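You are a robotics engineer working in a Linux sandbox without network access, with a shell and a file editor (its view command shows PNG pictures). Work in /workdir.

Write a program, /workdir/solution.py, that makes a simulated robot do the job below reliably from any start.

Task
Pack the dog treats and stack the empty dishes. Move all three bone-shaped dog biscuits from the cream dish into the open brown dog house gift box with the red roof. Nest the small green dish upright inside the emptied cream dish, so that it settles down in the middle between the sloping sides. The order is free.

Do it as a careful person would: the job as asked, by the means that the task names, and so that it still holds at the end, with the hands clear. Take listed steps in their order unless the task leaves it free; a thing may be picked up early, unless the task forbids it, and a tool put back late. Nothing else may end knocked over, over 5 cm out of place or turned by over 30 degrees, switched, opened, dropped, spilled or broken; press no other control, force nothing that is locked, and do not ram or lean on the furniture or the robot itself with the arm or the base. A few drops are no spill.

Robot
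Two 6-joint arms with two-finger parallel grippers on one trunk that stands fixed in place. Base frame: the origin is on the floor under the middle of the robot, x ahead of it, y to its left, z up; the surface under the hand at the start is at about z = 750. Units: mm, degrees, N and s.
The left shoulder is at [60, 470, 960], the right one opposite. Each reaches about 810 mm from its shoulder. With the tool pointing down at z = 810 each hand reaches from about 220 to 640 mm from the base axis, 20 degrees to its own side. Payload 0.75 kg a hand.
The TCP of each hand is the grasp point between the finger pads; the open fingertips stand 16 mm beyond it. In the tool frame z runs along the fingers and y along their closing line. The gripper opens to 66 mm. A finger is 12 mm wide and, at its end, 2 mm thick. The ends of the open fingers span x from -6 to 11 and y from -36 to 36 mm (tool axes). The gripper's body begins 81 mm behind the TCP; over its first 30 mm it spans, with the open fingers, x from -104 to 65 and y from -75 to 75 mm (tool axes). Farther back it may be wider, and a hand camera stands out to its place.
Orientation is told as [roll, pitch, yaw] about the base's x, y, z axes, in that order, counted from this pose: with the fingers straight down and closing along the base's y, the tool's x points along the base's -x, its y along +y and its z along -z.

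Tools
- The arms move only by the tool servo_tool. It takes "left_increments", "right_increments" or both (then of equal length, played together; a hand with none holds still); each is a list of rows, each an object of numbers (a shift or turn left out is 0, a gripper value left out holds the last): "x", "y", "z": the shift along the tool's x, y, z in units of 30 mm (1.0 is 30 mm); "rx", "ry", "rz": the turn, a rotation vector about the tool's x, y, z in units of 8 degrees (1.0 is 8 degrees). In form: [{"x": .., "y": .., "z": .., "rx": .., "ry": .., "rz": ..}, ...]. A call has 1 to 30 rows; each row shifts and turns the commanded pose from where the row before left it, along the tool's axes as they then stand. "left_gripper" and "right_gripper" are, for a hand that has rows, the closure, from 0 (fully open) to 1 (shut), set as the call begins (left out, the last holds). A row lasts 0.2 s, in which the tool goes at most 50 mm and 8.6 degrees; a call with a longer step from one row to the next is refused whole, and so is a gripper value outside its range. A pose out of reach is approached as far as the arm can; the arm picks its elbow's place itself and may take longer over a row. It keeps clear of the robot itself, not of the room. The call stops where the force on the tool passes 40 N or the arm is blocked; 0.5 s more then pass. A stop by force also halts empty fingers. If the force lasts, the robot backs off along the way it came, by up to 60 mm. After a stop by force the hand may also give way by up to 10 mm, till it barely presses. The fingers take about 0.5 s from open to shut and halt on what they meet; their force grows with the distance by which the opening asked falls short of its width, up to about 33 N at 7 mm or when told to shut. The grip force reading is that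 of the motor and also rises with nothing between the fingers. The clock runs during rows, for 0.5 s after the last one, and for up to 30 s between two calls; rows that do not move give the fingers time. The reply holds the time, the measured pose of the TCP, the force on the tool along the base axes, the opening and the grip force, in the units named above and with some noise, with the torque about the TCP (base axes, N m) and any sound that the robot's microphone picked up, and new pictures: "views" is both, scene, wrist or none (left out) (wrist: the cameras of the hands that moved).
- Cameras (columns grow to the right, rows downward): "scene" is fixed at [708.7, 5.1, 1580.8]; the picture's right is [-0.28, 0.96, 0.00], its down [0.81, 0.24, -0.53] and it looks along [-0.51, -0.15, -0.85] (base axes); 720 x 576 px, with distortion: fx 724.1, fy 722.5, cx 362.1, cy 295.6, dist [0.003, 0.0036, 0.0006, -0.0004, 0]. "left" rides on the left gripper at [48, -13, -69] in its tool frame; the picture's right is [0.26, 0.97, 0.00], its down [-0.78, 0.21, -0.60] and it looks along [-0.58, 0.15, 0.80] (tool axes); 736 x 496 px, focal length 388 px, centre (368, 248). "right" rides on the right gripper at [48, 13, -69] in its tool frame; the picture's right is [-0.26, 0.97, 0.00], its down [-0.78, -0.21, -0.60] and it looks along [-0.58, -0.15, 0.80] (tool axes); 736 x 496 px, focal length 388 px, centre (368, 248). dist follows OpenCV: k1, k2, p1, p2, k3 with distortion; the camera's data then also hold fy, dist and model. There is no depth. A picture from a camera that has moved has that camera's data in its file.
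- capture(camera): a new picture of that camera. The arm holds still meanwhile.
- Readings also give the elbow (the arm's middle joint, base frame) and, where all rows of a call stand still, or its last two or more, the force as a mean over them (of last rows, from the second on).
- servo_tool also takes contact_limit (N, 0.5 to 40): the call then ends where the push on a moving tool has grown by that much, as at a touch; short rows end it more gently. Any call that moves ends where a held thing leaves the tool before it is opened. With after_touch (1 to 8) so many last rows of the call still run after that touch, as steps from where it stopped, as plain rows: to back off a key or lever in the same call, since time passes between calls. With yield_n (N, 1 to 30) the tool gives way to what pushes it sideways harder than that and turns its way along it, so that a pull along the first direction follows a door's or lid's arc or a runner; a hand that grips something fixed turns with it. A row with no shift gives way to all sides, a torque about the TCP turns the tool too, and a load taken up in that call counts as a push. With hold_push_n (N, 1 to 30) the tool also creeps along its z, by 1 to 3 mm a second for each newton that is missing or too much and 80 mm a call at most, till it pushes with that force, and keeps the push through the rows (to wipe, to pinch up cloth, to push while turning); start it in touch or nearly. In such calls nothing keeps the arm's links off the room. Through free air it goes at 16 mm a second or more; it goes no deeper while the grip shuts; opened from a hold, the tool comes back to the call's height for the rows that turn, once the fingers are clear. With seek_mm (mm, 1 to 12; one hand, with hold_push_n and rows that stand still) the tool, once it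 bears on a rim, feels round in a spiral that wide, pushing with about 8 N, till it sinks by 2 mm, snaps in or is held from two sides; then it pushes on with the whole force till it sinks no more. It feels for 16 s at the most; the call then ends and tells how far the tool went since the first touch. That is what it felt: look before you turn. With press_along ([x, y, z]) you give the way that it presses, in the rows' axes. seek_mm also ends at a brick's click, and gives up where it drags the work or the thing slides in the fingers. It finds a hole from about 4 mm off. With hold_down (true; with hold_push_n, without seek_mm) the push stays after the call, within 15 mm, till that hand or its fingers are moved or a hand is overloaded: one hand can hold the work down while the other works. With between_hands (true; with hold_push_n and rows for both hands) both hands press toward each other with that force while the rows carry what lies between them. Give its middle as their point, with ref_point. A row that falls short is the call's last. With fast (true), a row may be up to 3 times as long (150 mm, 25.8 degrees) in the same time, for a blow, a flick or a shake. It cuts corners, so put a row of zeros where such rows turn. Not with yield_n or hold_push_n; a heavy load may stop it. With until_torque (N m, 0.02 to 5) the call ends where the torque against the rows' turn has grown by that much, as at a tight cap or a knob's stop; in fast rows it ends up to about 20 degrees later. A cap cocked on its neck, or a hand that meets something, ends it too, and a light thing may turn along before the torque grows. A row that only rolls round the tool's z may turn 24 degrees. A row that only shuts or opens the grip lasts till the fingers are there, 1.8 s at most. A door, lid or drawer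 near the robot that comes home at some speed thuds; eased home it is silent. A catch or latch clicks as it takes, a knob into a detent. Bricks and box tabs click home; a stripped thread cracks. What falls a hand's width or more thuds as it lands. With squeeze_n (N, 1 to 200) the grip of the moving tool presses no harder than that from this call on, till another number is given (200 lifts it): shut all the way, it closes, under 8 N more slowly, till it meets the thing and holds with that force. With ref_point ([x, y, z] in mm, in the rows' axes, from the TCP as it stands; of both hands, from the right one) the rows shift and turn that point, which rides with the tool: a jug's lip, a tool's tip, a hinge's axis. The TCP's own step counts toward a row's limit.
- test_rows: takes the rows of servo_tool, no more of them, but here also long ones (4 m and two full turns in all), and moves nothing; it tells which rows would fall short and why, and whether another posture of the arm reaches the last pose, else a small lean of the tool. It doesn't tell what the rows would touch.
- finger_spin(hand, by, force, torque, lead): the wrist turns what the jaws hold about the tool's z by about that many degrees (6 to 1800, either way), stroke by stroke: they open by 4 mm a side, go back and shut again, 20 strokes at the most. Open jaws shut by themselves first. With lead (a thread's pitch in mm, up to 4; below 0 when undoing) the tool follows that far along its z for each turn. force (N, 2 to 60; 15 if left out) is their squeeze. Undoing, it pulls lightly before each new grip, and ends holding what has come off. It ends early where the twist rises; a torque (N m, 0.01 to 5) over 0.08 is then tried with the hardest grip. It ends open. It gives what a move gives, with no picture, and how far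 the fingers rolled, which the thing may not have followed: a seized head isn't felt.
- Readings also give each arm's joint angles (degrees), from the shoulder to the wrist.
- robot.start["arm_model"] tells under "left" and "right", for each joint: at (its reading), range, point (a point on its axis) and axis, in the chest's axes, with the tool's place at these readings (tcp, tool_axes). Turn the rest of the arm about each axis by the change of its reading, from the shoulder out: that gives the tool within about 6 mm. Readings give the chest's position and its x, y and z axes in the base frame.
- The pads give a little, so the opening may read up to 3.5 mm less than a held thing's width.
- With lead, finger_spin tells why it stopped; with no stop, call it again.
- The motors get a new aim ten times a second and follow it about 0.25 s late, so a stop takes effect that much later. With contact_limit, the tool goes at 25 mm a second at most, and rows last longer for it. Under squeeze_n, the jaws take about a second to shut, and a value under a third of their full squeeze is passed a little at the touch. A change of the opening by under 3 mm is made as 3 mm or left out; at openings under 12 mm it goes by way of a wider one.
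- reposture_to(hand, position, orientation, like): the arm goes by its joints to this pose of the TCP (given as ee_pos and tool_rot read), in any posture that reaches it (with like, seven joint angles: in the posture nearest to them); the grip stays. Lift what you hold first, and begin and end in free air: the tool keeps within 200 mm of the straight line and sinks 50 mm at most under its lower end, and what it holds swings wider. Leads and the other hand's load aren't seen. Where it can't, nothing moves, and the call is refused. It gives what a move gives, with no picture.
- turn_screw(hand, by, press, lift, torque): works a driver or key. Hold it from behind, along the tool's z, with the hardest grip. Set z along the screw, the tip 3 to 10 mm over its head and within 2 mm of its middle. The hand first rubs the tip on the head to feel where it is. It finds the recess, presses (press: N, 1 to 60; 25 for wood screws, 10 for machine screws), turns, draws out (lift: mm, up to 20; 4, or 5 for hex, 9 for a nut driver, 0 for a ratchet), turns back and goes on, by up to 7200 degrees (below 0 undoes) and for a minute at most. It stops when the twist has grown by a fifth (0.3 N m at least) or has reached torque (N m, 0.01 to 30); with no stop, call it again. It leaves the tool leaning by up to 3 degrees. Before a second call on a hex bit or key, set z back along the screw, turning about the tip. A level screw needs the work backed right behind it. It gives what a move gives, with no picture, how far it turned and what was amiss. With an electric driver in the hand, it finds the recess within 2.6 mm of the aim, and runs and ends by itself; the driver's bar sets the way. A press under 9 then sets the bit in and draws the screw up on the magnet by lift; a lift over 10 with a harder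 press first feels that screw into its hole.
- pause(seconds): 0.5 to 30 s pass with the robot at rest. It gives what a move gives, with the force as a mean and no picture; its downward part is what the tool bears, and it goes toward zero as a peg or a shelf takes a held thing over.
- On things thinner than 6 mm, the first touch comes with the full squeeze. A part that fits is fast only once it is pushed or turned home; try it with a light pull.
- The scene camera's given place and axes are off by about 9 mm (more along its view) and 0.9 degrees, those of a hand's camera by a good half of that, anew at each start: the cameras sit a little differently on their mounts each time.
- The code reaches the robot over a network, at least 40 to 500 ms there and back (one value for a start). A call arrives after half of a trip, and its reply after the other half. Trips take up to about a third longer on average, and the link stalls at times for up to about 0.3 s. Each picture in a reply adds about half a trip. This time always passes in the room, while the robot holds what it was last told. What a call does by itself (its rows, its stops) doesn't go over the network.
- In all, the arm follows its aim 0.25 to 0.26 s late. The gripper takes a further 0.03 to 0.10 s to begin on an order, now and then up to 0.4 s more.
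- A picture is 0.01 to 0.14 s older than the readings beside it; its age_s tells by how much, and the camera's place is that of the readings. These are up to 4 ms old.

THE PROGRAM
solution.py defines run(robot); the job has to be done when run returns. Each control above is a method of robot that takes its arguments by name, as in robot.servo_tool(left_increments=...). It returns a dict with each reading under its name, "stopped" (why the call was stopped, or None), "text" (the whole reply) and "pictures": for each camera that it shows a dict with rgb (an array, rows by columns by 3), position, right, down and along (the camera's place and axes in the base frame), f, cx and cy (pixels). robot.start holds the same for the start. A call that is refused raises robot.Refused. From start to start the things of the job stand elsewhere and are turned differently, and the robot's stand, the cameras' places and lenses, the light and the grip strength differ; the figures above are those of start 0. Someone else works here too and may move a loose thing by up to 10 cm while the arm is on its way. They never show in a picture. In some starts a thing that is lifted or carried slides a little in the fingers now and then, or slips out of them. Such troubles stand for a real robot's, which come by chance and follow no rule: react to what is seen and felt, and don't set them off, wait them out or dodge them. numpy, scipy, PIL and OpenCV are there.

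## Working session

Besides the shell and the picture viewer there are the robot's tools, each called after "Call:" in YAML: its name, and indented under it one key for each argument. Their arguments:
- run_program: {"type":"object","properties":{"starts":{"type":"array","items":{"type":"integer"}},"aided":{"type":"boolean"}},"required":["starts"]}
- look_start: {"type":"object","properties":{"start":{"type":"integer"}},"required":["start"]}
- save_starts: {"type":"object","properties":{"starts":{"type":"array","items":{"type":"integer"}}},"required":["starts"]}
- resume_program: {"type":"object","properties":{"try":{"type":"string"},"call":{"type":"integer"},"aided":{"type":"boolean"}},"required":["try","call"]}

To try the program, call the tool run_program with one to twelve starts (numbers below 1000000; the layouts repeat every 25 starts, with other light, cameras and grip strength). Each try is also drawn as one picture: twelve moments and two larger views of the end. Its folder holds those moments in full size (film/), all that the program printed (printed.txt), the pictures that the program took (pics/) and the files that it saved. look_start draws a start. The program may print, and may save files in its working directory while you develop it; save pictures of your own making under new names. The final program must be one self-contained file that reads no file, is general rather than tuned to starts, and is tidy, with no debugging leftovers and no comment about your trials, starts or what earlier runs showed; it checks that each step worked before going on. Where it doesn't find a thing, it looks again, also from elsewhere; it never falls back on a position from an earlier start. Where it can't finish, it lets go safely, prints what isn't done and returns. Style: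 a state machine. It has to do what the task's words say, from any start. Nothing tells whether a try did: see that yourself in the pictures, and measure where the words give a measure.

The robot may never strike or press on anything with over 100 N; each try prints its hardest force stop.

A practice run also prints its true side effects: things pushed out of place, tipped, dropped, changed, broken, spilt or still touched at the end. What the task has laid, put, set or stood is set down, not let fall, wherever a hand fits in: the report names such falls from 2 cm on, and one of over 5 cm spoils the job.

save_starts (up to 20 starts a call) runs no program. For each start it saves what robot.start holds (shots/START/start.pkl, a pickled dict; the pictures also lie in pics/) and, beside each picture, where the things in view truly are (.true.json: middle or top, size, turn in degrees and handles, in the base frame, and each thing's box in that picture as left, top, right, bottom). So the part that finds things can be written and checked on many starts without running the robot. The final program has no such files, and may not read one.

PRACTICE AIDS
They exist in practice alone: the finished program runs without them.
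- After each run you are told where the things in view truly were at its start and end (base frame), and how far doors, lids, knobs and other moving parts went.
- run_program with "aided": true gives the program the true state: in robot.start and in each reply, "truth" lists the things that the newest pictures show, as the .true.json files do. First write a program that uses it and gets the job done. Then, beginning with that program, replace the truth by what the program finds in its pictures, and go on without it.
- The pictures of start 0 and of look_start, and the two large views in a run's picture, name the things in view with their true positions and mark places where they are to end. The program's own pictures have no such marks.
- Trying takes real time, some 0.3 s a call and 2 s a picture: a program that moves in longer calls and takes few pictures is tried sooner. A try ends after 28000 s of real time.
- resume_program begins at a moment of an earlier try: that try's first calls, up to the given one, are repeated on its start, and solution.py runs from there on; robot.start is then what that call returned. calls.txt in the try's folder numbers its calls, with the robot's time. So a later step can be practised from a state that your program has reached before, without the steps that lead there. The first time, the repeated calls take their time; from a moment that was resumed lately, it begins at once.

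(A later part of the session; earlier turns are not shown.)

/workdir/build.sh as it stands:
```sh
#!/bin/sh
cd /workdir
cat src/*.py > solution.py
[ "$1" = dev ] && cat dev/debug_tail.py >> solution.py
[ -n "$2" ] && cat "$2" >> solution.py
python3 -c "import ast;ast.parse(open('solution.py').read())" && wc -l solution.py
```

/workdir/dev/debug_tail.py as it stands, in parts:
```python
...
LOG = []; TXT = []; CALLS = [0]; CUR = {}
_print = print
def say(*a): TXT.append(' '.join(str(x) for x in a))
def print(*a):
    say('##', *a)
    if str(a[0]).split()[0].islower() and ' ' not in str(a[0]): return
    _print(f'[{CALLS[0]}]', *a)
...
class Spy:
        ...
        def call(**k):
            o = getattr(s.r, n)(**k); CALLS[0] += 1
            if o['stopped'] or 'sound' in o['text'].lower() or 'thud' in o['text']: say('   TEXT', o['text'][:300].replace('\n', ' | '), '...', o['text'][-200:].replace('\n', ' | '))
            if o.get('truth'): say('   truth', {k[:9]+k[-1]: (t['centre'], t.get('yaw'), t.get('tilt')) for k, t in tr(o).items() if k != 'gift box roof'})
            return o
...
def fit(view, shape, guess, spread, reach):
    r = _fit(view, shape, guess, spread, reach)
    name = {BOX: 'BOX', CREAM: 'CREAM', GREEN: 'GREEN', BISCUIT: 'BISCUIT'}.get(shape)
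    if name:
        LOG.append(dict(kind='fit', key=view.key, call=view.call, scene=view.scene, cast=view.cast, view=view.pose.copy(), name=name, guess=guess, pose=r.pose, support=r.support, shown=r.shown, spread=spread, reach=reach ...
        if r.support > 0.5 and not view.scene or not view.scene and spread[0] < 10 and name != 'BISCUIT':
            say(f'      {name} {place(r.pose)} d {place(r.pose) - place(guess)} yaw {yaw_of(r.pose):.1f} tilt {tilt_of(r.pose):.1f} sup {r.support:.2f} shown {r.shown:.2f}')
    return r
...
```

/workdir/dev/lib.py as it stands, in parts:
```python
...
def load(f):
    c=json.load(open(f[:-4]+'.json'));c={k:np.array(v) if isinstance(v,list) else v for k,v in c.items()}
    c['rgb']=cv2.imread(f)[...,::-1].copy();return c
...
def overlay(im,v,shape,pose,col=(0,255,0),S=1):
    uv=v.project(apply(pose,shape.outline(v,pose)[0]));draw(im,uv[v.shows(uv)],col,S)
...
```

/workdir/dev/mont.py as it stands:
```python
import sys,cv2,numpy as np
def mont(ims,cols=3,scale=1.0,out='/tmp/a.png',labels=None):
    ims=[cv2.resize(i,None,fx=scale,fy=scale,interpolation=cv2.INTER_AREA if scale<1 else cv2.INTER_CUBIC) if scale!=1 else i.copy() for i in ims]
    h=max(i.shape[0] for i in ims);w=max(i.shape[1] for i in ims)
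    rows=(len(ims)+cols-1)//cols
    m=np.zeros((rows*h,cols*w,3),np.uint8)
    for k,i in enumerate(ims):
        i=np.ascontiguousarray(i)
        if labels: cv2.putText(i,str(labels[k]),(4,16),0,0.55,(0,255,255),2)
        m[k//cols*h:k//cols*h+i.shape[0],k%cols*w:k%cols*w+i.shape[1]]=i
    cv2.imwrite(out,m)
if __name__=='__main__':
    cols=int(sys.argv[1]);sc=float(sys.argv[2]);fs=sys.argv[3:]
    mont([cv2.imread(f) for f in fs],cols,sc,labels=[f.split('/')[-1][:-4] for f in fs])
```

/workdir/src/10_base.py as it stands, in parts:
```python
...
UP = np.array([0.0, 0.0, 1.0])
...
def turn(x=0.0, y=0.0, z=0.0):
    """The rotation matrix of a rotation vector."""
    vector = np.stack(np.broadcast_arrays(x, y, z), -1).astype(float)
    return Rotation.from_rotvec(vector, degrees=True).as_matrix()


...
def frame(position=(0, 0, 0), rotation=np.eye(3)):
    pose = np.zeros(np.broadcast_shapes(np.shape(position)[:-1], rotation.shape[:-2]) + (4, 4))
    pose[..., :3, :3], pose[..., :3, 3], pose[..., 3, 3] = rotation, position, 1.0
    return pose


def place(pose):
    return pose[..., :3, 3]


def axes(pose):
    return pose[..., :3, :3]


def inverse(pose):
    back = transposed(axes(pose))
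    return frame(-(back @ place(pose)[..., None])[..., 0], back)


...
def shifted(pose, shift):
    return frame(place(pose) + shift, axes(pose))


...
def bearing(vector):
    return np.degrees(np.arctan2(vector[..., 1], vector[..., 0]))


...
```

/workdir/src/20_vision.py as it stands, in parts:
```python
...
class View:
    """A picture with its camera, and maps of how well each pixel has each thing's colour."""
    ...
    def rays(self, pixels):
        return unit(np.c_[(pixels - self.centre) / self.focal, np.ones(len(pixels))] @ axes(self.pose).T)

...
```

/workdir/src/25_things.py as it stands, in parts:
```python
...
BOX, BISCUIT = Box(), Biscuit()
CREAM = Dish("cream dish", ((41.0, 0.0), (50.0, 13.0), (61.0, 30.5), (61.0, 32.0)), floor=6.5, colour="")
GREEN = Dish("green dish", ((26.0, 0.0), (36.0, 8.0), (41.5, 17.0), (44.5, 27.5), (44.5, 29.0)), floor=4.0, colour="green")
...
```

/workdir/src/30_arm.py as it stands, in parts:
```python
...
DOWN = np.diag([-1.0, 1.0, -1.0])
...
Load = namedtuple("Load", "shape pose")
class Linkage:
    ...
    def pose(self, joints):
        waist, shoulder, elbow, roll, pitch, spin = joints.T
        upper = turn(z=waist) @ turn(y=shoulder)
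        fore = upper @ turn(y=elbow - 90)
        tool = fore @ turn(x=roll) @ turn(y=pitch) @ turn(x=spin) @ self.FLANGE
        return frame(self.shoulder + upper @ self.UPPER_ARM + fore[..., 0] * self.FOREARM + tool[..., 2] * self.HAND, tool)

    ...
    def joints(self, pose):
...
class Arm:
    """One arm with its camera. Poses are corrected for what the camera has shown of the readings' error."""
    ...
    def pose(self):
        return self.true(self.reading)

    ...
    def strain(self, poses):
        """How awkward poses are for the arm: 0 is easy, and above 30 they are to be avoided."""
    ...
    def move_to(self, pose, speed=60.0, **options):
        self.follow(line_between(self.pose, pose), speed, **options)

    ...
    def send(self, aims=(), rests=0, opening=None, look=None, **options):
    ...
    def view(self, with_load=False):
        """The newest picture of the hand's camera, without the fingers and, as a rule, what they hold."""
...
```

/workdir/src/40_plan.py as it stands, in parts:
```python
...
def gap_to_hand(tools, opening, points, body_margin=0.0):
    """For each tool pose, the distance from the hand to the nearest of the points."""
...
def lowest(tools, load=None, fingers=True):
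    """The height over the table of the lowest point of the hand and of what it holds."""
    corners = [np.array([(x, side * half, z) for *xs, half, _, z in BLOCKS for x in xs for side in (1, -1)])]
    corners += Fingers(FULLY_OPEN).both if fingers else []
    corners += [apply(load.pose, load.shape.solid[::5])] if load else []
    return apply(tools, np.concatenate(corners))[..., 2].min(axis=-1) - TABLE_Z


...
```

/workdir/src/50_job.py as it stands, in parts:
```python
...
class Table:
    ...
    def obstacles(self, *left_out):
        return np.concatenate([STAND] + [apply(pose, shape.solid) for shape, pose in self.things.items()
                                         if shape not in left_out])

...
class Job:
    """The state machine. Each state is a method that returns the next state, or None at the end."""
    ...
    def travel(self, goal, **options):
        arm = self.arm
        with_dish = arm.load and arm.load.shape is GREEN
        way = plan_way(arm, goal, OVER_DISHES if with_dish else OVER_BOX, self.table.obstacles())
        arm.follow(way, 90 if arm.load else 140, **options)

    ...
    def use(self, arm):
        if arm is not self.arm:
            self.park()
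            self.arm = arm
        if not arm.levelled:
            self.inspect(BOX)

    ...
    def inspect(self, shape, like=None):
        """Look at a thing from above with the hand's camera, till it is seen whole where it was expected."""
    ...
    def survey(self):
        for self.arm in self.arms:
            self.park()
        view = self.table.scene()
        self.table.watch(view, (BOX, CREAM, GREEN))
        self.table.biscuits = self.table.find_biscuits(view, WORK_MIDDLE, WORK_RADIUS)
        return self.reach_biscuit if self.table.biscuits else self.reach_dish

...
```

View /workdir/runs/007_start0/film.png

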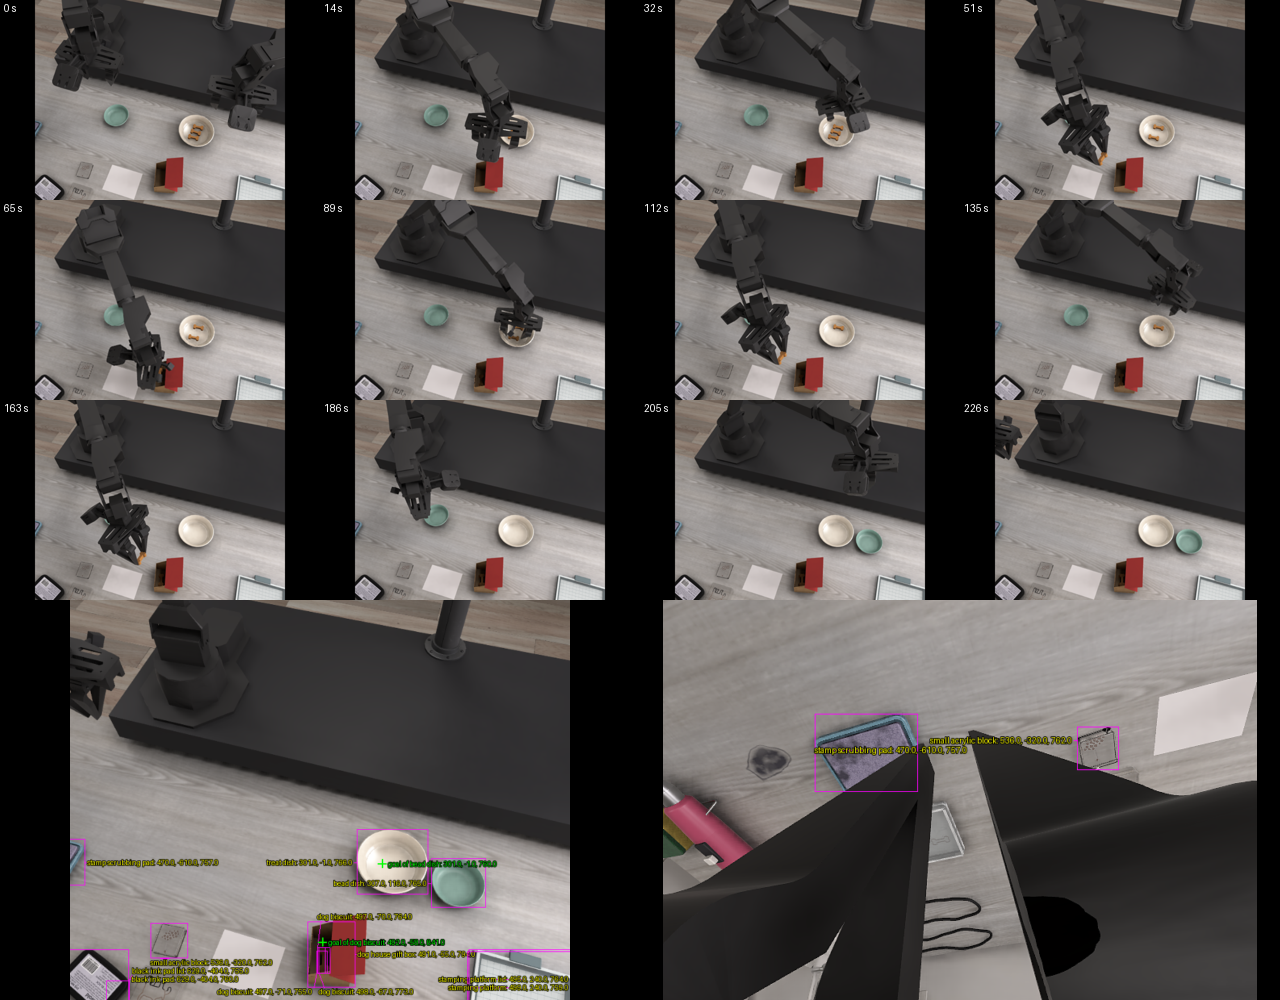

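```bash
cd /workdir && awk '/## reach_dish/{p=1} p' runs/007_start0/log.txt | cut -c1-260 | head -36; ls runs/007_start0/pics/*.png | tail -14 | xargs -n1 basename | tr '\n' ' '; python3 dev/mont.py 3 0.7 runs/007_start0/pics/014_right.png runs/007_start0/pics/05[4-9]_right.png runs/007_start0/pics/059_scene.png
```

```text
## reach_dish
   truth {'dog biscu0': ([498.0, -67.0, 773.0], 16.0, 0), 'dog housex': ([491.0, -55.0, 794.0], 12.0, 0), 'dog biscu2': ([497.0, -71.0, 755.0], -166.0, 0), 'dog biscu3': ([497.0, -70.0, 764.0], 14.0, 0), 'bead dishh': ([321.0, -293.0, 765.0], -139.0, 0), 'trea
[54] t=186 r to [ 376.6 -289.3  954.4] err [-0.7 -0.5  0.6] rot 0.4 q [ 31.  14.  93.  -2.  89. -92.] F [-12.  -8.  -3.] op 44.5 0.1
      GREEN [ 315.8 -289.4  749.4] d [-0.4  1.6 -0.6] yaw 4.9 tilt 0.1 sup 0.92 shown 1.00
      GREEN [ 316.1 -289.3  750.1] d [-8.1 15.7  0.1] yaw 8.5 tilt 0.0 sup 0.89 shown 1.00
      GREEN [ 316.2 -289.2  750.3] d [-18.    1.7   0.3] yaw 14.0 tilt 0.0 sup 0.87 shown 1.00
      GREEN [ 316.  -289.4  749.8] d [-10.2 -12.4  -0.2] yaw 7.3 tilt 0.1 sup 0.91 shown 1.00
      level: skew [0.7 1.3 0. ] rise -1.2 -> [ 316.2 -289.3  750. ]
   plan cost 3 at [ 352.6 -264.6  781.9] lean 17 opening 28 standoff 45
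   truth {'dog biscu0': ([498.0, -67.0, 773.0], 16.0, 0), 'dog housex': ([491.0, -55.0, 794.0], 12.0, 0), 'dog biscu2': ([497.0, -71.0, 755.0], -166.0, 0), 'dog biscu3': ([497.0, -70.0, 764.0], 14.0, 0), 'bead dishh': ([321.0, -293.0, 765.0], -139.0, 0), 'trea
[55] t=190 r to [ 364.2 -258.3  824.9] err [1.8 1.5 1.4] rot 0.2 q [ 34.  27. 101.   1.  68. -85.] F [2. 1. 7.] op 29.5 0.0
      GREEN [ 320.7 -291.8  749.9] d [ 4.6 -2.5 -0.1] yaw 5.0 tilt 0.0 sup 0.96 shown 0.41
## take_dish
   truth {'dog biscu0': ([498.0, -67.0, 773.0], 16.0, 0), 'dog housex': ([491.0, -55.0, 794.0], 12.0, 0), 'dog biscu2': ([497.0, -71.0, 755.0], -166.0, 0), 'dog biscu3': ([497.0, -70.0, 764.0], 14.0, 0), 'bead dishh': ([321.0, -293.0, 765.0], -139.0, 0), 'trea
[56] t=191 r to [ 360.  -265.4  792.3] err [0.4 2.7 1.4] rot 0.3 q [ 34.  29. 104.   1.  62. -85.] F [4. 2. 6.] op 29.5 0.1
   truth {'dog biscu0': ([498.0, -67.0, 773.0], 16.0, 0), 'dog housex': ([491.0, -55.0, 794.0], 12.0, 0), 'dog biscu2': ([497.0, -71.0, 755.0], -166.0, 0), 'dog biscu3': ([497.0, -70.0, 764.0], 14.0, 0), 'bead dishh': ([321.0, -293.0, 765.0], -139.0, 0), 'trea
[57] t=193 r to [ 357.2 -267.   781.8] err [0.1 0.7 0.2] rot 0.5 q [ 34.  30. 105.   1.  60. -86.] F [2. 2. 6.] op 29.5 0.1
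   truth {'dog biscu0': ([498.0, -67.0, 773.0], 16.0, 0), 'dog housex': ([491.0, -55.0, 794.0], 12.0, 0), 'dog biscu2': ([497.0, -71.0, 755.0], -166.0, 0), 'dog biscu3': ([497.0, -70.0, 764.0], 14.0, 0), 'bead dishh': ([320.0, -293.0, 765.0], -139.0, 0), 'trea
   truth {'dog biscu0': ([498.0, -67.0, 773.0], 16.0, 0), 'dog housex': ([491.0, -55.0, 794.0], 12.0, 0), 'dog biscu2': ([497.0, -71.0, 755.0], -166.0, 0), 'dog biscu3': ([497.0, -70.0, 764.0], 14.0, 0), 'bead dishh': ([322.0, -293.0, 794.0], -140.0, 3), 'trea
[59] t=197 r to [ 356.4 -267.6  810.7] err [1.  0.4 1.5] rot 0.3 q [ 34.  26. 105.   1.  65. -85.] F [ -1.  -1. -10.] op 1.8 32.9
      GREEN [ 322.  -290.8  777.5] d [ 1.1  1.2 -2.8] yaw 4.0 tilt 2.4 sup 0.83 shown 0.32
      load True [ 3.4 30.3 45.6] axes x [ 24.2 -49.4 -16.2] z [  1.6  18.6 -54.2]
## reach_nest
   TEXT time_s: 202.8 | left_ee_pos: [335.1, 452.8, 1066.4] | left_tool_rot: [-1.2, -1.7, 0.0] | left_wrist_force: [0.1, 0.0, -0.1] | left_wrist_torque: [0.02, -0.02, -0.01] | left_opening: 66.0 | left_grasp_force: 0.2 | left_joint angles: [2.8, -16.9, 0.0, 10
   truth {'dog biscu0': ([498.0, -67.0, 773.0], 16.0, 0), 'dog housex': ([491.0, -55.0, 794.0], 12.0, 0), 'dog biscu2': ([497.0, -71.0, 755.0], -166.0, 0), 'dog biscu3': ([497.0, -70.0, 764.0], 14.0, 0), 'bead dishh': ([307.0, 116.0, 765.0], 101.0, 0), 'treat 
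[60] t=203 r to [ 279.3   54.4 1037.7] err [ 44.4 -49.5 -51.1] rot 23.3 q [58. 31. 60.  7. 79. 35.] F [-6. -9. -6.] op 0.0 21.1
## setback: the right arm stopped: stopped in row 22 (right hand): the held thing left the tool; the commanded pose is now the measured one
## recover
## reach_nest
   truth {'dog biscu0': ([498.0, -67.0, 773.0], 16.0, 0), 'dog housex': ([491.0, -55.0, 794.0], 12.0, 0), 'dog biscu2': ([497.0, -71.0, 755.0], -166.0, 0), 'dog biscu3': ([497.0, -70.0, 764.0], 14.0, 0), 'bead dishh': ([307.0, 116.0, 765.0], 101.0, 0), 'treat 
[61] t=205 r to [ 279.3   54.4 1037.7] err [-0.6 -0.8  1.7] rot 0.2 q [64. 32. 49.  9. 81. 63.] F [-10. -22.  -8.] op 0.0 21.0
      CREAM [294.7   5.2 751.1] d [0.5 1.1 1.1] yaw -0.8 tilt 0.0 sup 0.99 shown 1.00
      CREAM [306.2 137.1 747.1] d [ 4.  -1.1 -2.9] yaw 2.9 tilt 0.0 sup 0.59 shown 0.33
      level: skew [0.7 1.4 0. ] rise -2.3 -> [294.7   4.9 750. ]
      GREEN [ 273.3   96.1 1004.8] d [-0.3 -0.8 -0.2] yaw -113.9 tilt 1.3 sup 0.02 shown 0.33
      load False [ 3.4 30.3 45.6] axes x [ 24.2 -49.4 -16.2] z [  1.6  18.6 -54.2]
071_right.png 071_scene.png 072_right.png 076_right.png 076_scene.png 077_right.png 077_scene.png 078_right.png 078_scene.png 079_right.png 083_right.png 083_scene.png 084_right.png 084_scene.png [ WARN:0@0.005] global loadsave.cpp:275 findDecoder imread_('runs/007_start0/pics/014_right.png'): can't open/read file: check file path/integrity
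[ WARN:0@0.015] global loadsave.cpp:275 findDecoder imread_('runs/007_start0/pics/059_scene.png'): can't open/read file: check file path/integrity
Traceback (most recent call last):
  File "/workdir/dev/mont.py", line 14, in <module>
    mont([cv2.imread(f) for f in fs],cols,sc,labels=[f.split('/')[-1][:-4] for f in fs])
    ~~~~^^^^^^^^^^^^^^^^^^^^^^^^^^^^^^^^^^^^^^^^^^^^^^^^^^^^^^^^^^^^^^^^^^^^^^^^^^^^^^^^
  File "/workdir/dev/mont.py", line 3, in mont
    ims=[cv2.resize(i,None,fx=scale,fy=scale,interpolation=cv2.INTER_AREA if scale<1 else cv2.INTER_CUBIC) if scale!=1 else i.copy() for i in ims]
         ~~~~~~~~~~^^^^^^^^^^^^^^^^^^^^^^^^^^^^^^^^^^^^^^^^^^^^^^^^^^^^^^^^^^^^^^^^^^^^^^^^^^^^^^^^^^^^^^^
cv2.error: OpenCV(4.12.0) /io/opencv/modules/imgproc/src/resize.cpp:4208: error: (-215:Assertion failed) !ssize.empty() in function 'resize'
```

View /tmp/a.png

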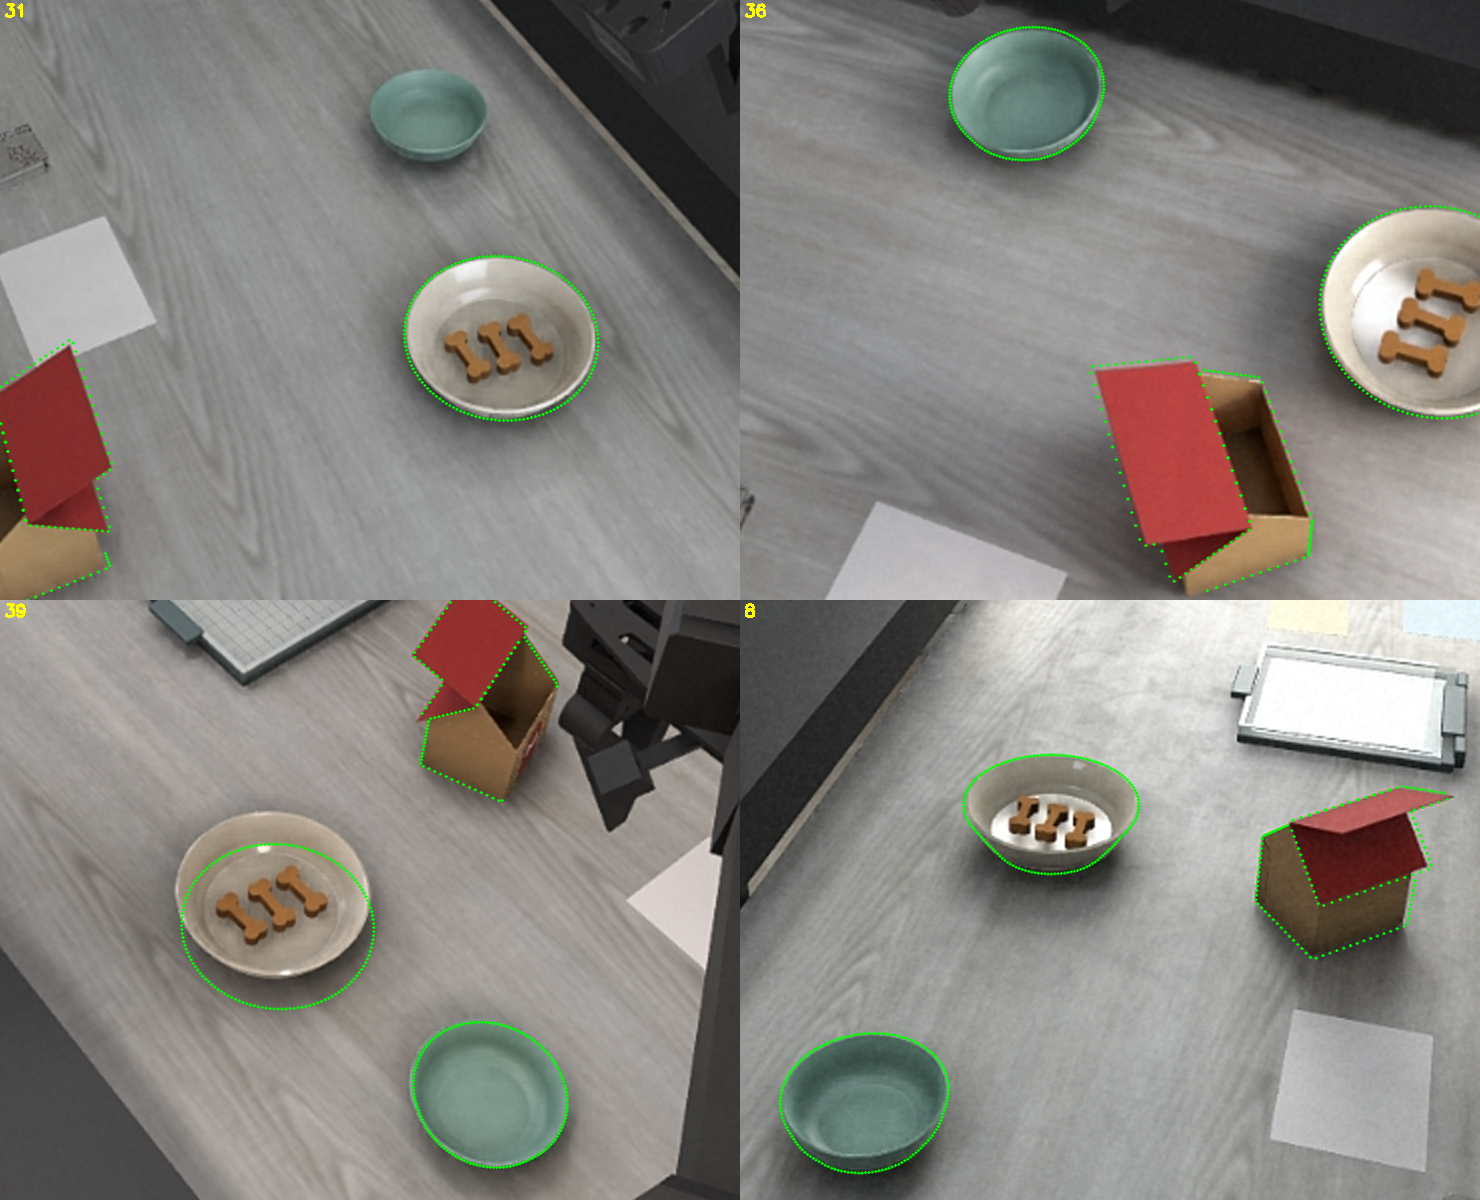

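```bash
cd /workdir && cat > dev/show.py <<'E'
"""python3 -m dev.show RUN cols scale call[s|w] ... : pictures with the best logged fits"""
from dev.lib import *
import os
SH=dict(BOX=BOX,CREAM=CREAM,GREEN=GREEN,BISCUIT=BISCUIT)
def pics(run):
    out={}
    for f in sorted(glob.glob(f'{run}/pics/*.png')):
        out[int(cv2.imread(f)[::7,::7].astype(np.int64).sum())]=f
    return out
def view_of(l,f):
    v=View(load(f),l['view'],l['cast'])
    if l['free'] is not None: v.free=np.unpackbits(l['free'])[:v.free.size].reshape(v.free.shape)
    return v
if __name__=='__main__':
    run=glob.glob(f'runs/{sys.argv[1]}*')[0];L=[l for l in pickle.load(open(run+'/log.pkl','rb')) if l['kind']=='fit'];P=pics(run);ims=[];labs=[]
    for a in sys.argv[4:]:
        sc=a.endswith('s');n=int(a.rstrip('s'));ls=[l for l in L if l['call']==n and l['scene']==sc]
        if not ls: print('none',a);continue
        f=P[ls[0]['key']];im=cv2.imread(f)
        for name in SH:
            k=sorted([l for l in ls if l['name']==name],key=lambda l:-l['support'])[:3 if name=='BISCUIT' else 1]
            for l in k: overlay(im,view_of(l,f),SH[name],l['pose'],(0,255,0) if l['support']>.6 else (255,0,255))
        ims.append(im);labs.append(f'{a} {os.path.basename(f)}')
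    mont(ims,int(sys.argv[2]),float(sys.argv[3]),labels=labs)
E
python3 -m dev.show 007_start0 2 1 14 8 55 59; tail -32 runs/007_start0/calls.txt | cut -c1-150; grep -n "^\[1[5-9]\|^\[2[0-9]" -A1 runs/007_start0/log.txt | grep -v truth | cut -c1-150 | sed -n '5,22p'
```

```text
37 127.6 s servo_tool
38 135.2 s servo_tool
39 139.2 s servo_tool
40 141.1 s servo_tool
41 142.4 s servo_tool
42 145.2 s servo_tool
43 147.2 s servo_tool
44 154.3 s servo_tool
45 161.0 s servo_tool
46 163.4 s servo_tool
47 167.5 s servo_tool
48 169.1 s servo_tool
49 170.3 s servo_tool
50 172.2 s servo_tool
51 174.0 s servo_tool
52 179.2 s servo_tool
53 179.3 s capture
54 185.9 s servo_tool
55 189.5 s servo_tool
56 191.3 s servo_tool
57 192.7 s servo_tool
58 195.4 s servo_tool
59 197.0 s servo_tool
60 202.8 s servo_tool
61 205.1 s servo_tool
62 209.8 s servo_tool
63 211.4 s servo_tool
64 212.6 s servo_tool
65 214.9 s servo_tool
66 216.9 s servo_tool
67 220.2 s servo_tool
68 225.8 s servo_tool
62-      BOX [493.5 -65.8 750.3] d [ 1.6 -0.7  0.3] yaw 13.0 tilt 2.2 sup 0.97 shown 0.86
--
70:[17] t=64 r to [495.8 -87.7 861.8] err [-0.4  0.6  0.9] rot 0.2 q [ 39.  45.  58.   8.  68. 114.] F [3. 2. 5.] op 35.5 9.7
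71-      BOX [490.  -55.3 749.3] d [-0.1  1.8 -0.7] yaw 13.3 tilt 0.4 sup 0.98 shown 0.54
--
74:[18] t=65 r to [495.9 -80.8 832.5] err [ 0.9 -0.9 -0.1] rot 0.4 q [ 39.  49.  58.   8.  65. 114.] F [-1. -1.  5.] op 35.5 9.5
76:[19] t=66 r to [496.  -78.6 821.7] err [ 1.  -0.5  0.8] rot 0.5 q [ 39.  49.  58.   9.  63. 114.] F [3. 2. 6.] op 35.5 10.5
--
79:[21] t=70 r to [495.5 -86.6 860.9] err [-1.4 -0.9 -3.5] rot 0.6 q [ 39.  46.  58.   9.  68. 113.] F [-0.  0. -8.] op 44.5 0.1
80-## reach_biscuit
--
83:[23] t=84 r to [330.4 -44.8 904.4] err [-0.2  0.6 -1.7] rot 0.4 q [  58.   32.   74.   -1.   73. -125.] F [12. 18. -3.] op 44.5 0.1
84-      CREAM [296.3   2.1 750.6] d [-0.5  1.1  0.6] yaw -0.8 tilt 0.1 sup 0.94 shown 0.86
--
90:[24] t=87 r to [310.1  -0.4 817.8] err [ 1.2 -0.1 -1.6] rot 0.3 q [  63.   43.   71.   -3.   64. -119.] F [1. 3. 6.] op 48.5 0.1
91-      CREAM [297.7   2.7 747.7] d [ 1.1  0.6 -2.3] yaw -0.9 tilt 0.1 sup 0.89 shown 0.54
--
97:[25] t=89 r to [314.3   0.2 784.6] err [ 0.2 -0.6 -0.1] rot 0.4 q [  63.   47.   71.   -3.   60. -119.] F [2. 2. 5.] op 48.5 0.1
```

View /tmp/a.png

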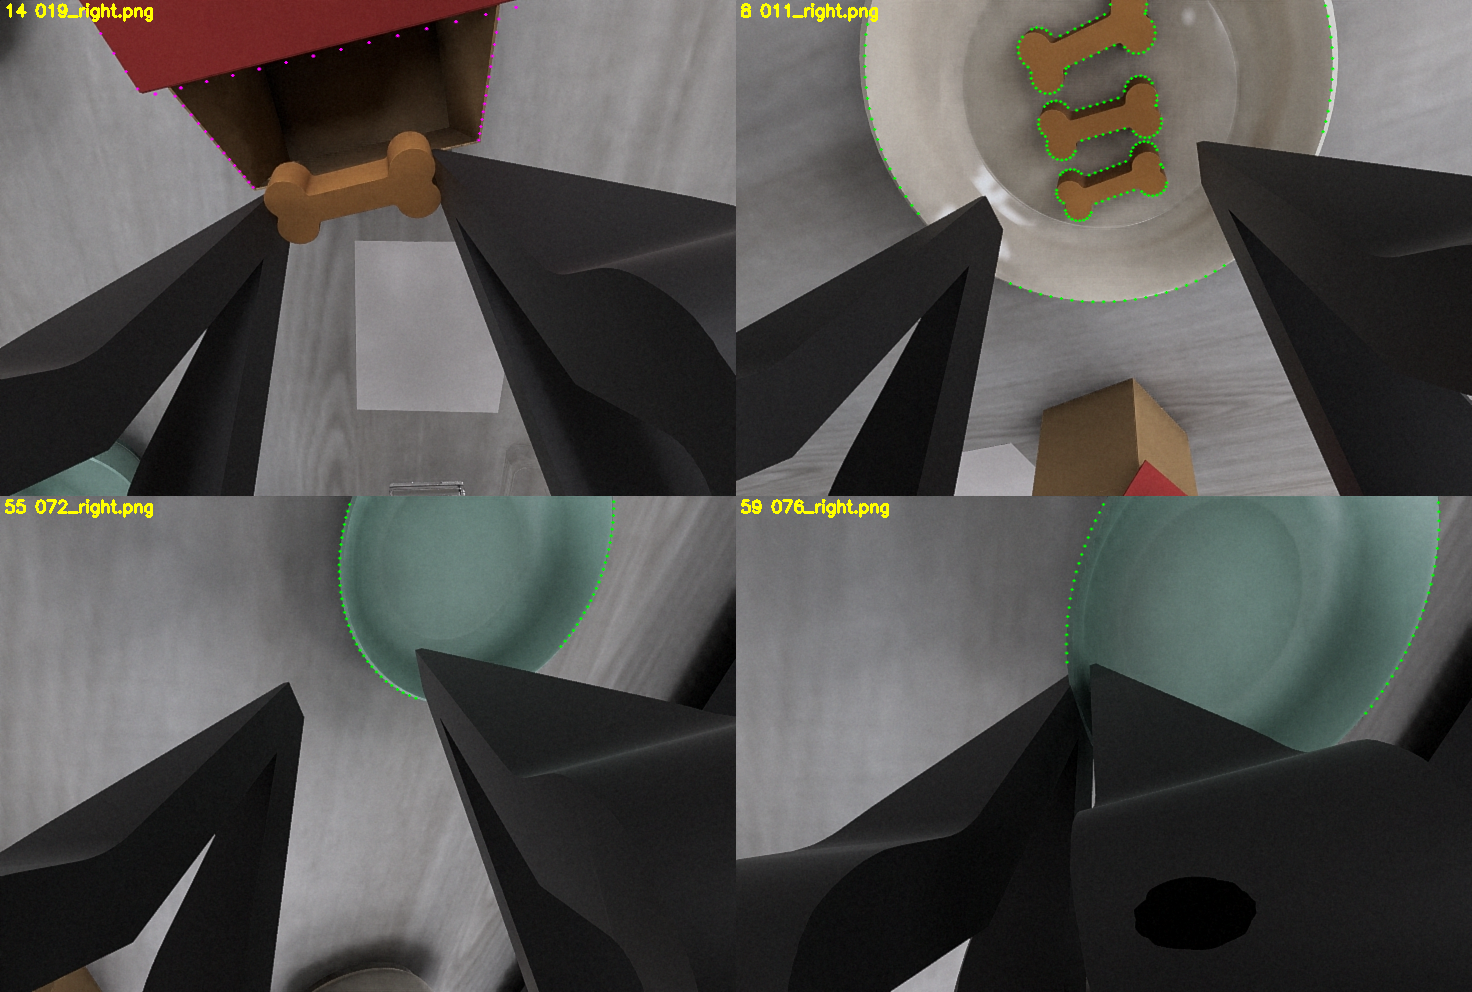

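```bash
cd /workdir && python3 - <<'E'
import pickle,numpy as np
L=pickle.load(open('runs/007_start0/log.pkl','rb'))
f=[l for l in L if l['kind']=='fit' and l['call']==59 and not l['scene']][0]
i=[k for k,l in enumerate(L) if l is f][0];m=[l for l in L[:i] if l['kind']=='move'][-1]
mount=np.linalg.inv(f['tool'])@f['view'];held=np.linalg.inv(f['tool'])@f['pose']
open('dev/x1.py','w').write(f'''
MOUNT=np.array({mount.tolist()});HELD=np.array({held.tolist()});AIM=np.array({m['aim'].tolist()})
Arm.find_mount=lambda s,p:MOUNT
def run(robot):
    r=Spy(robot);a=Arm(r,'right');a.aim=a.linkage.pose(AIM);a.load=Load(GREEN,HELD);a.cast={tuple(f['cast'])}
    def rep(tag):
        v=a.view(with_load=True);s=fit(v,GREEN,a.pose@a.load.pose,(4,4,4,6,6,6),8.);h=inverse(a.pose)@s.pose
        t=[t for t in a.reply['truth'] if t['name']=='bead dish']
        _print(tag,a.reply['time_s'],a.opening,a.reply['right_grasp_force'],place(h),axes(h)[:,2]*57.3,round(s.support,2),t and (t[0]['centre'],t[0]['tilt']))
    try:
        for i in range(3): a.send(rests=15,look='wrist');rep('still')
        p=a.pose
        for i in range(3):
            a.move_to(shifted(p,(0,120,0)),90,look='wrist');rep('y')
            a.move_to(p,90,look='wrist');rep('y')
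        for i in range(2):
            a.move_to(frame(place(p),turn(z=-70)@axes(p)),90,look='wrist');rep('spin')
            a.move_to(p,90,look='wrist');rep('spin')
    except Setback as e: _print(e,a.reply['text'][-300:])
''')
E
./build.sh dev dev/x1.py
```

```text
1344 solution.py
```

Call:
resume_program:
  try: "007_start0"
  call: 59
  aided: true

```text
start 0: the program ran to its end; ended at 241 s after 13 calls; force stops 0; side effects: bead dish is still touched; picture: runs/008_start0/film.png
truly, at the start (base frame, mm): dog biscuit middle [278.0, 4.0, 761.0], turned -87.0 degrees; dog house gift box middle [491.0, -55.0, 794.0], turned 12.0 degrees; dog biscuit middle [300.0, 0.0, 761.0], turned -94.0 degrees; dog biscuit middle [322.0, -4.0, 761.0], turned -88.0 degrees; bead dish middle [321.0, -293.0, 765.0], turned -139.0 degrees; treat dish middle [300.0, 0.0, 766.0], turned -90.0 degrees; gift box roof middle [487.0, -34.0, 850.0], turned to 200.0 degrees (shut 0.0, open 200.0); small acrylic block middle [536.0, -320.0, 762.0], turned -85.0 degrees; stamping platform lid middle [495.0, 240.0, 764.0], turned to -0.3 degrees (shut 0.0, open 180.0); stamping platform middle [499.0, 240.0, 759.0], turned -90.0 degrees; woof word stamp middle [515.0, 235.0, 760.0], turned 90.0 degrees; white card scrap middle [533.0, -190.0, 750.0], its own corners [[491.0, -135.0, 750.0], [491.0, -243.0, 750.0], [575.0, -244.0, 750.0], [575.0, -136.0, 750.0]], 100% lying open; dog stamp middle [622.0, -302.0, 769.0], turned -90.0 degrees; large acrylic block middle [623.0, -303.0, 758.0], turned 90.0 degrees; black ink pad middle [629.0, -404.0, 760.0], turned -109.0 degrees; black ink pad lid middle [629.0, -404.0, 755.0], turned -109.0 degrees
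truly, at the end (base frame, mm): dog biscuit middle [498.0, -67.0, 773.0], turned 16.0 degrees; dog house gift box middle [491.0, -55.0, 794.0], turned 12.0 degrees; dog biscuit middle [497.0, -71.0, 755.0], turned -166.0 degrees; dog biscuit middle [497.0, -70.0, 764.0], turned 14.0 degrees; bead dish middle [324.0, -291.0, 785.0], turned -139.0 degrees; treat dish middle [301.0, -1.0, 766.0], turned -89.0 degrees; small acrylic block middle [536.0, -320.0, 762.0], turned -85.0 degrees; white card scrap middle [533.0, -190.0, 750.0], its own corners [[491.0, -135.0, 750.0], [491.0, -243.0, 750.0], [575.0, -244.0, 750.0], [575.0, -136.0, 750.0]], 100% lying open; gift box roof middle [487.0, -34.0, 850.0], turned to 200.0 degrees (shut 0.0, open 200.0); dog stamp middle [622.0, -302.0, 769.0], turned -90.0 degrees; large acrylic block middle [623.0, -303.0, 758.0], turned 90.0 degrees; black ink pad middle [629.0, -404.0, 760.0], turned -109.0 degrees; black ink pad lid middle [629.0, -404.0, 755.0], turned -109.0 degrees; cream card middle [440.0, 430.0, 750.0], its own corners [[400.0, 480.0, 750.0], [407.0, 375.0, 750.0], [481.0, 380.0, 750.0], [473.0, 485.0, 750.0]], 100% lying open; kraft card middle [450.0, 560.0, 750.0], its own corners [[418.0, 615.0, 750.0], [409.0, 511.0, 750.0], [482.0, 504.0, 750.0], [492.0, 609.0, 750.0]], 100% lying open; stamp scrubbing pad middle [470.0, -610.0, 757.0], turned -90.0 degrees
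truly, parts that move: gift box roof turns from 0 (shut) to 200 (open) degrees: 200 at the start, 200 to 200 on the way, 200 at the end; stamping platform lid turns from 0 (shut) to 180 (open) degrees: -0.3 at the start, -0.3 to -0.3 on the way, -0.3 at the end
still 200.9 1.8 33.2 [ 3.4 30.2 45.5] [  1.7  18.9 -54.1] 0.89 ([323.0, -292.0, 795.0], 4)
still 204.6 1.8 33.1 [ 3.4 30.2 45.6] [  1.6  18.8 -54.1] 0.9 ([324.0, -291.0, 795.0], 4)
still 208.4 1.8 32.8 [ 3.4 30.2 45.7] [  1.6  18.7 -54.1] 0.92 ([325.0, -291.0, 796.0], 4)
y 211.2 1.8 32.6 [ 3.3 30.3 45.8] [  1.7  18.6 -54.2] 0.98 ([326.0, -172.0, 795.0], 5)
y 213.7 1.8 32.9 [ 3.2 30.2 52.9] [  1.1  19.  -54. ] 0.87 ([325.0, -293.0, 791.0], 5)
y 216.5 1.8 33.6 [ 3.  30.3 53.2] [  1.3  18.8 -54.1] 0.88 ([324.0, -172.0, 789.0], 4)
y 219.3 1.8 32.7 [ 3.4 32.  47.4] [  3.4  18.2 -54.2] 0.35 ([323.0, -293.0, 784.0], 7)
y 222.0 1.8 33.0 [ 3.5 32.  47.4] [  3.3  18.3 -54.2] 0.29 ([322.0, -173.0, 785.0], 6)
y 224.6 1.8 32.9 [ 3.5 31.8 47. ] [  3.4  18.7 -54.1] 0.31 ([323.0, -291.0, 784.0], 6)
spin 228.8 1.8 33.3 [ 3.3 32.1 47.6] [  3.5  18.1 -54.3] 0.41 ([324.0, -239.0, 784.0], 7)
spin 232.9 1.8 32.6 [ 3.5 31.7 47. ] [  3.3  18.7 -54.1] 0.34 ([325.0, -291.0, 785.0], 6)
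spin 237.1 1.8 33.0 [ 3.4 31.9 47.3] [  3.4  18.3 -54.2] 0.39 ([325.0, -240.0, 783.0], 7)
spin 241.3 1.8 32.8 [ 3.3 31.9 47.3] [  3.4  18.3 -54.2] 0.33 ([324.0, -291.0, 785.0], 7)
```

```bash
cd /workdir && grep "load \|level" runs/007_start0/log.txt | cut -c1-120; cat > dev/x2.py <<'E'

def run(robot):
    r=Spy(robot);job=Job(r);CUR['job']=job;job.survey();job.use(job.arms[0]);a=job.arm
    g=job.inspect(GREEN);c=job.inspect(CREAM)
    def shot(mid,az,lean,dist,u=370,v=120):
        rot=turn(z=bearing(mid-a.linkage.shoulder)+az)@turn(y=-lean)@DOWN
        sight=a.view().rays(np.array([[u,v]],float))[0]@axes(a.pose)
        p=frame(mid-rot@(place(a.mount)+dist*sight),rot)
        say('shot',place(p),a.linkage.joints(p),a.strain(p[None]),lowest(p))
        if a.strain(p[None])[0]<60 and lowest(p)>25 and gap_to_hand(p[None],66,job.table.obstacles())[0]>10:
            job.travel(p,look='wrist');vw=a.view()
            for sh,pp in((GREEN,g),(CREAM,c)): fit(vw,sh,pp,(8,8,8,1,1,1),10.)
    for az,lean,d in((70,50,190),(90,55,200),(-60,45,190),(0,0,170),(45,30,170)): shot(place(g)+15*UP,az,lean,d)
    for az,lean,d in((0,45,230),(20,52,230),(0,10,220),(-30,30,220)): shot(place(c)+15*UP,az,lean,d)
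    pickle.dump(LOG, open('log.pkl', 'wb')); open('log.txt', 'w').write('\n'.join(TXT) + '\n')
E
./build.sh dev dev/x2.py
```

```text
      level: skew [-0.5  1.2 -0. ] rise 0.1 -> [490. -55. 750.]
      level: skew [-0.6  1.3 -0. ] rise -0.9 -> [300.3   0.  750. ]
      level: skew [-0.6  1.3 -0. ] rise 2.1 -> [297.8   2.  750. ]
      load True [ 4.4 -0.5 13.3] axes x [ 0.3 57.3 -0.2] z [ -0.1  -0.2 -57.3]
      level: skew [-1.7  2.  -0. ] rise 1.9 -> [491.9 -62.2 750. ]
      load True [ 5.3 -0.4 13.9] axes x [-0.1 57.3 -0.2] z [  0.2  -0.2 -57.3]
      level: skew [0.5 1.5 0. ] rise -1.3 -> [490.1 -57.1 750. ]
      load True [ 5.3 -0.4 14. ] axes x [ 0.  57.3 -0.2] z [  0.2  -0.2 -57.3]
      level: skew [0.4 1.4 0. ] rise -1.8 -> [296.6   2.1 750. ]
      level: skew [0.4 1.4 0. ] rise 0.5 -> [297.7   2.7 750. ]
      load True [ 4.3 -0.4 13.5] axes x [  0.2 -57.3   0.9] z [  4.6  -0.9 -57.1]
      level: skew [0.7 1.4 0. ] rise -1.6 -> [489.2 -56.4 750. ]
      load True [ 4.3 -0.4 13.5] axes x [  0.3 -57.3   0.8] z [  4.3  -0.8 -57.1]
      level: skew [0.6 1.4 0. ] rise 1.7 -> [295.    6.5 750. ]
      level: skew [0.6 1.4 0. ] rise 2.9 -> [297.3   5.1 750. ]
      load True [ 4.4 -0.4 13.4] axes x [ -0.4 -57.3   0.8] z [ -0.9  -0.8 -57.3]
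      level: skew [0.7 1.4 0. ] rise -1.8 -> [489.2 -56.4 750. ]
      load True [ 4.6 -0.4 13.2] axes x [ -0.2 -57.3   0.7] z [ -0.5  -0.7 -57.3]
      level: skew [0.7 1.3 0. ] rise -1.2 -> [ 316.2 -289.3  750. ]
      load True [ 3.4 30.3 45.6] axes x [ 24.2 -49.4 -16.2] z [  1.6  18.6 -54.2]
      level: skew [0.7 1.4 0. ] rise -2.3 -> [294.7   4.9 750. ]
      load False [ 3.4 30.3 45.6] axes x [ 24.2 -49.4 -16.2] z [  1.6  18.6 -54.2]
1340 solution.py
```

Call:
run_program:
  starts: [3]
  aided: true

```text
start 3: the program ran to its end; ended at 67 s after 16 calls; force stops 0; side effects: none; picture: runs/009_start3/film.png
truly, at the start (base frame, mm): dog biscuit middle [378.0, 4.0, 761.0], turned -87.0 degrees; dog house gift box middle [568.0, 10.0, 794.0], turned -15.0 degrees; dog biscuit middle [400.0, 0.0, 761.0], turned -94.0 degrees; dog biscuit middle [422.0, -4.0, 761.0], turned -88.0 degrees; bead dish middle [395.0, -257.0, 765.0], turned 100.0 degrees; treat dish middle [400.0, 0.0, 766.0], turned -90.0 degrees; gift box roof middle [573.0, 31.0, 850.0], turned to 200.0 degrees (shut 0.0, open 200.0); stamping platform lid middle [595.0, 240.0, 764.0], turned to -0.3 degrees (shut 0.0, open 180.0); stamping platform middle [599.0, 240.0, 759.0], turned -90.0 degrees; woof word stamp middle [615.0, 235.0, 760.0], turned 90.0 degrees
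truly, at the end (base frame, mm): dog biscuit middle [378.0, 4.0, 761.0], turned -87.0 degrees; dog house gift box middle [568.0, 10.0, 794.0], turned -15.0 degrees; dog biscuit middle [400.0, 0.0, 761.0], turned -94.0 degrees; dog biscuit middle [422.0, -4.0, 761.0], turned -88.0 degrees; bead dish middle [395.0, -257.0, 765.0], turned 100.0 degrees; treat dish middle [400.0, 0.0, 766.0], turned -90.0 degrees; gift box roof middle [573.0, 31.0, 850.0], turned to 200.0 degrees (shut 0.0, open 200.0); white card scrap middle [633.0, -189.0, 750.0], its own corners [[591.0, -135.0, 750.0], [591.0, -243.0, 750.0], [675.0, -244.0, 750.0], [675.0, -136.0, 750.0]], 100% lying open; cream card middle [540.0, 430.0, 750.0], its own corners [[499.0, 480.0, 750.0], [507.0, 375.0, 750.0], [581.0, 380.0, 750.0], [573.0, 485.0, 750.0]], 100% lying open; kraft card middle [550.0, 560.0, 750.0], its own corners [[518.0, 616.0, 750.0], [509.0, 511.0, 750.0], [582.0, 504.0, 750.0], [591.0, 609.0, 750.0]], 100% lying open; stamping platform lid middle [595.0, 240.0, 764.0], turned to -0.3 degrees (shut 0.0, open 180.0); stamping platform middle [599.0, 240.0, 759.0], turned -90.0 degrees; woof word stamp middle [615.0, 235.0, 760.0], turned 90.0 degrees; small acrylic block middle [636.0, -320.0, 762.0], turned -85.0 degrees
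truly, parts that move: gift box roof turns from 0 (shut) to 200 (open) degrees: 200 at the start, 200 to 200 on the way, 200 at the end; stamping platform lid turns from 0 (shut) to 180 (open) degrees: -0.3 at the start, -0.3 to -0.3 on the way, -0.3 at the end
```

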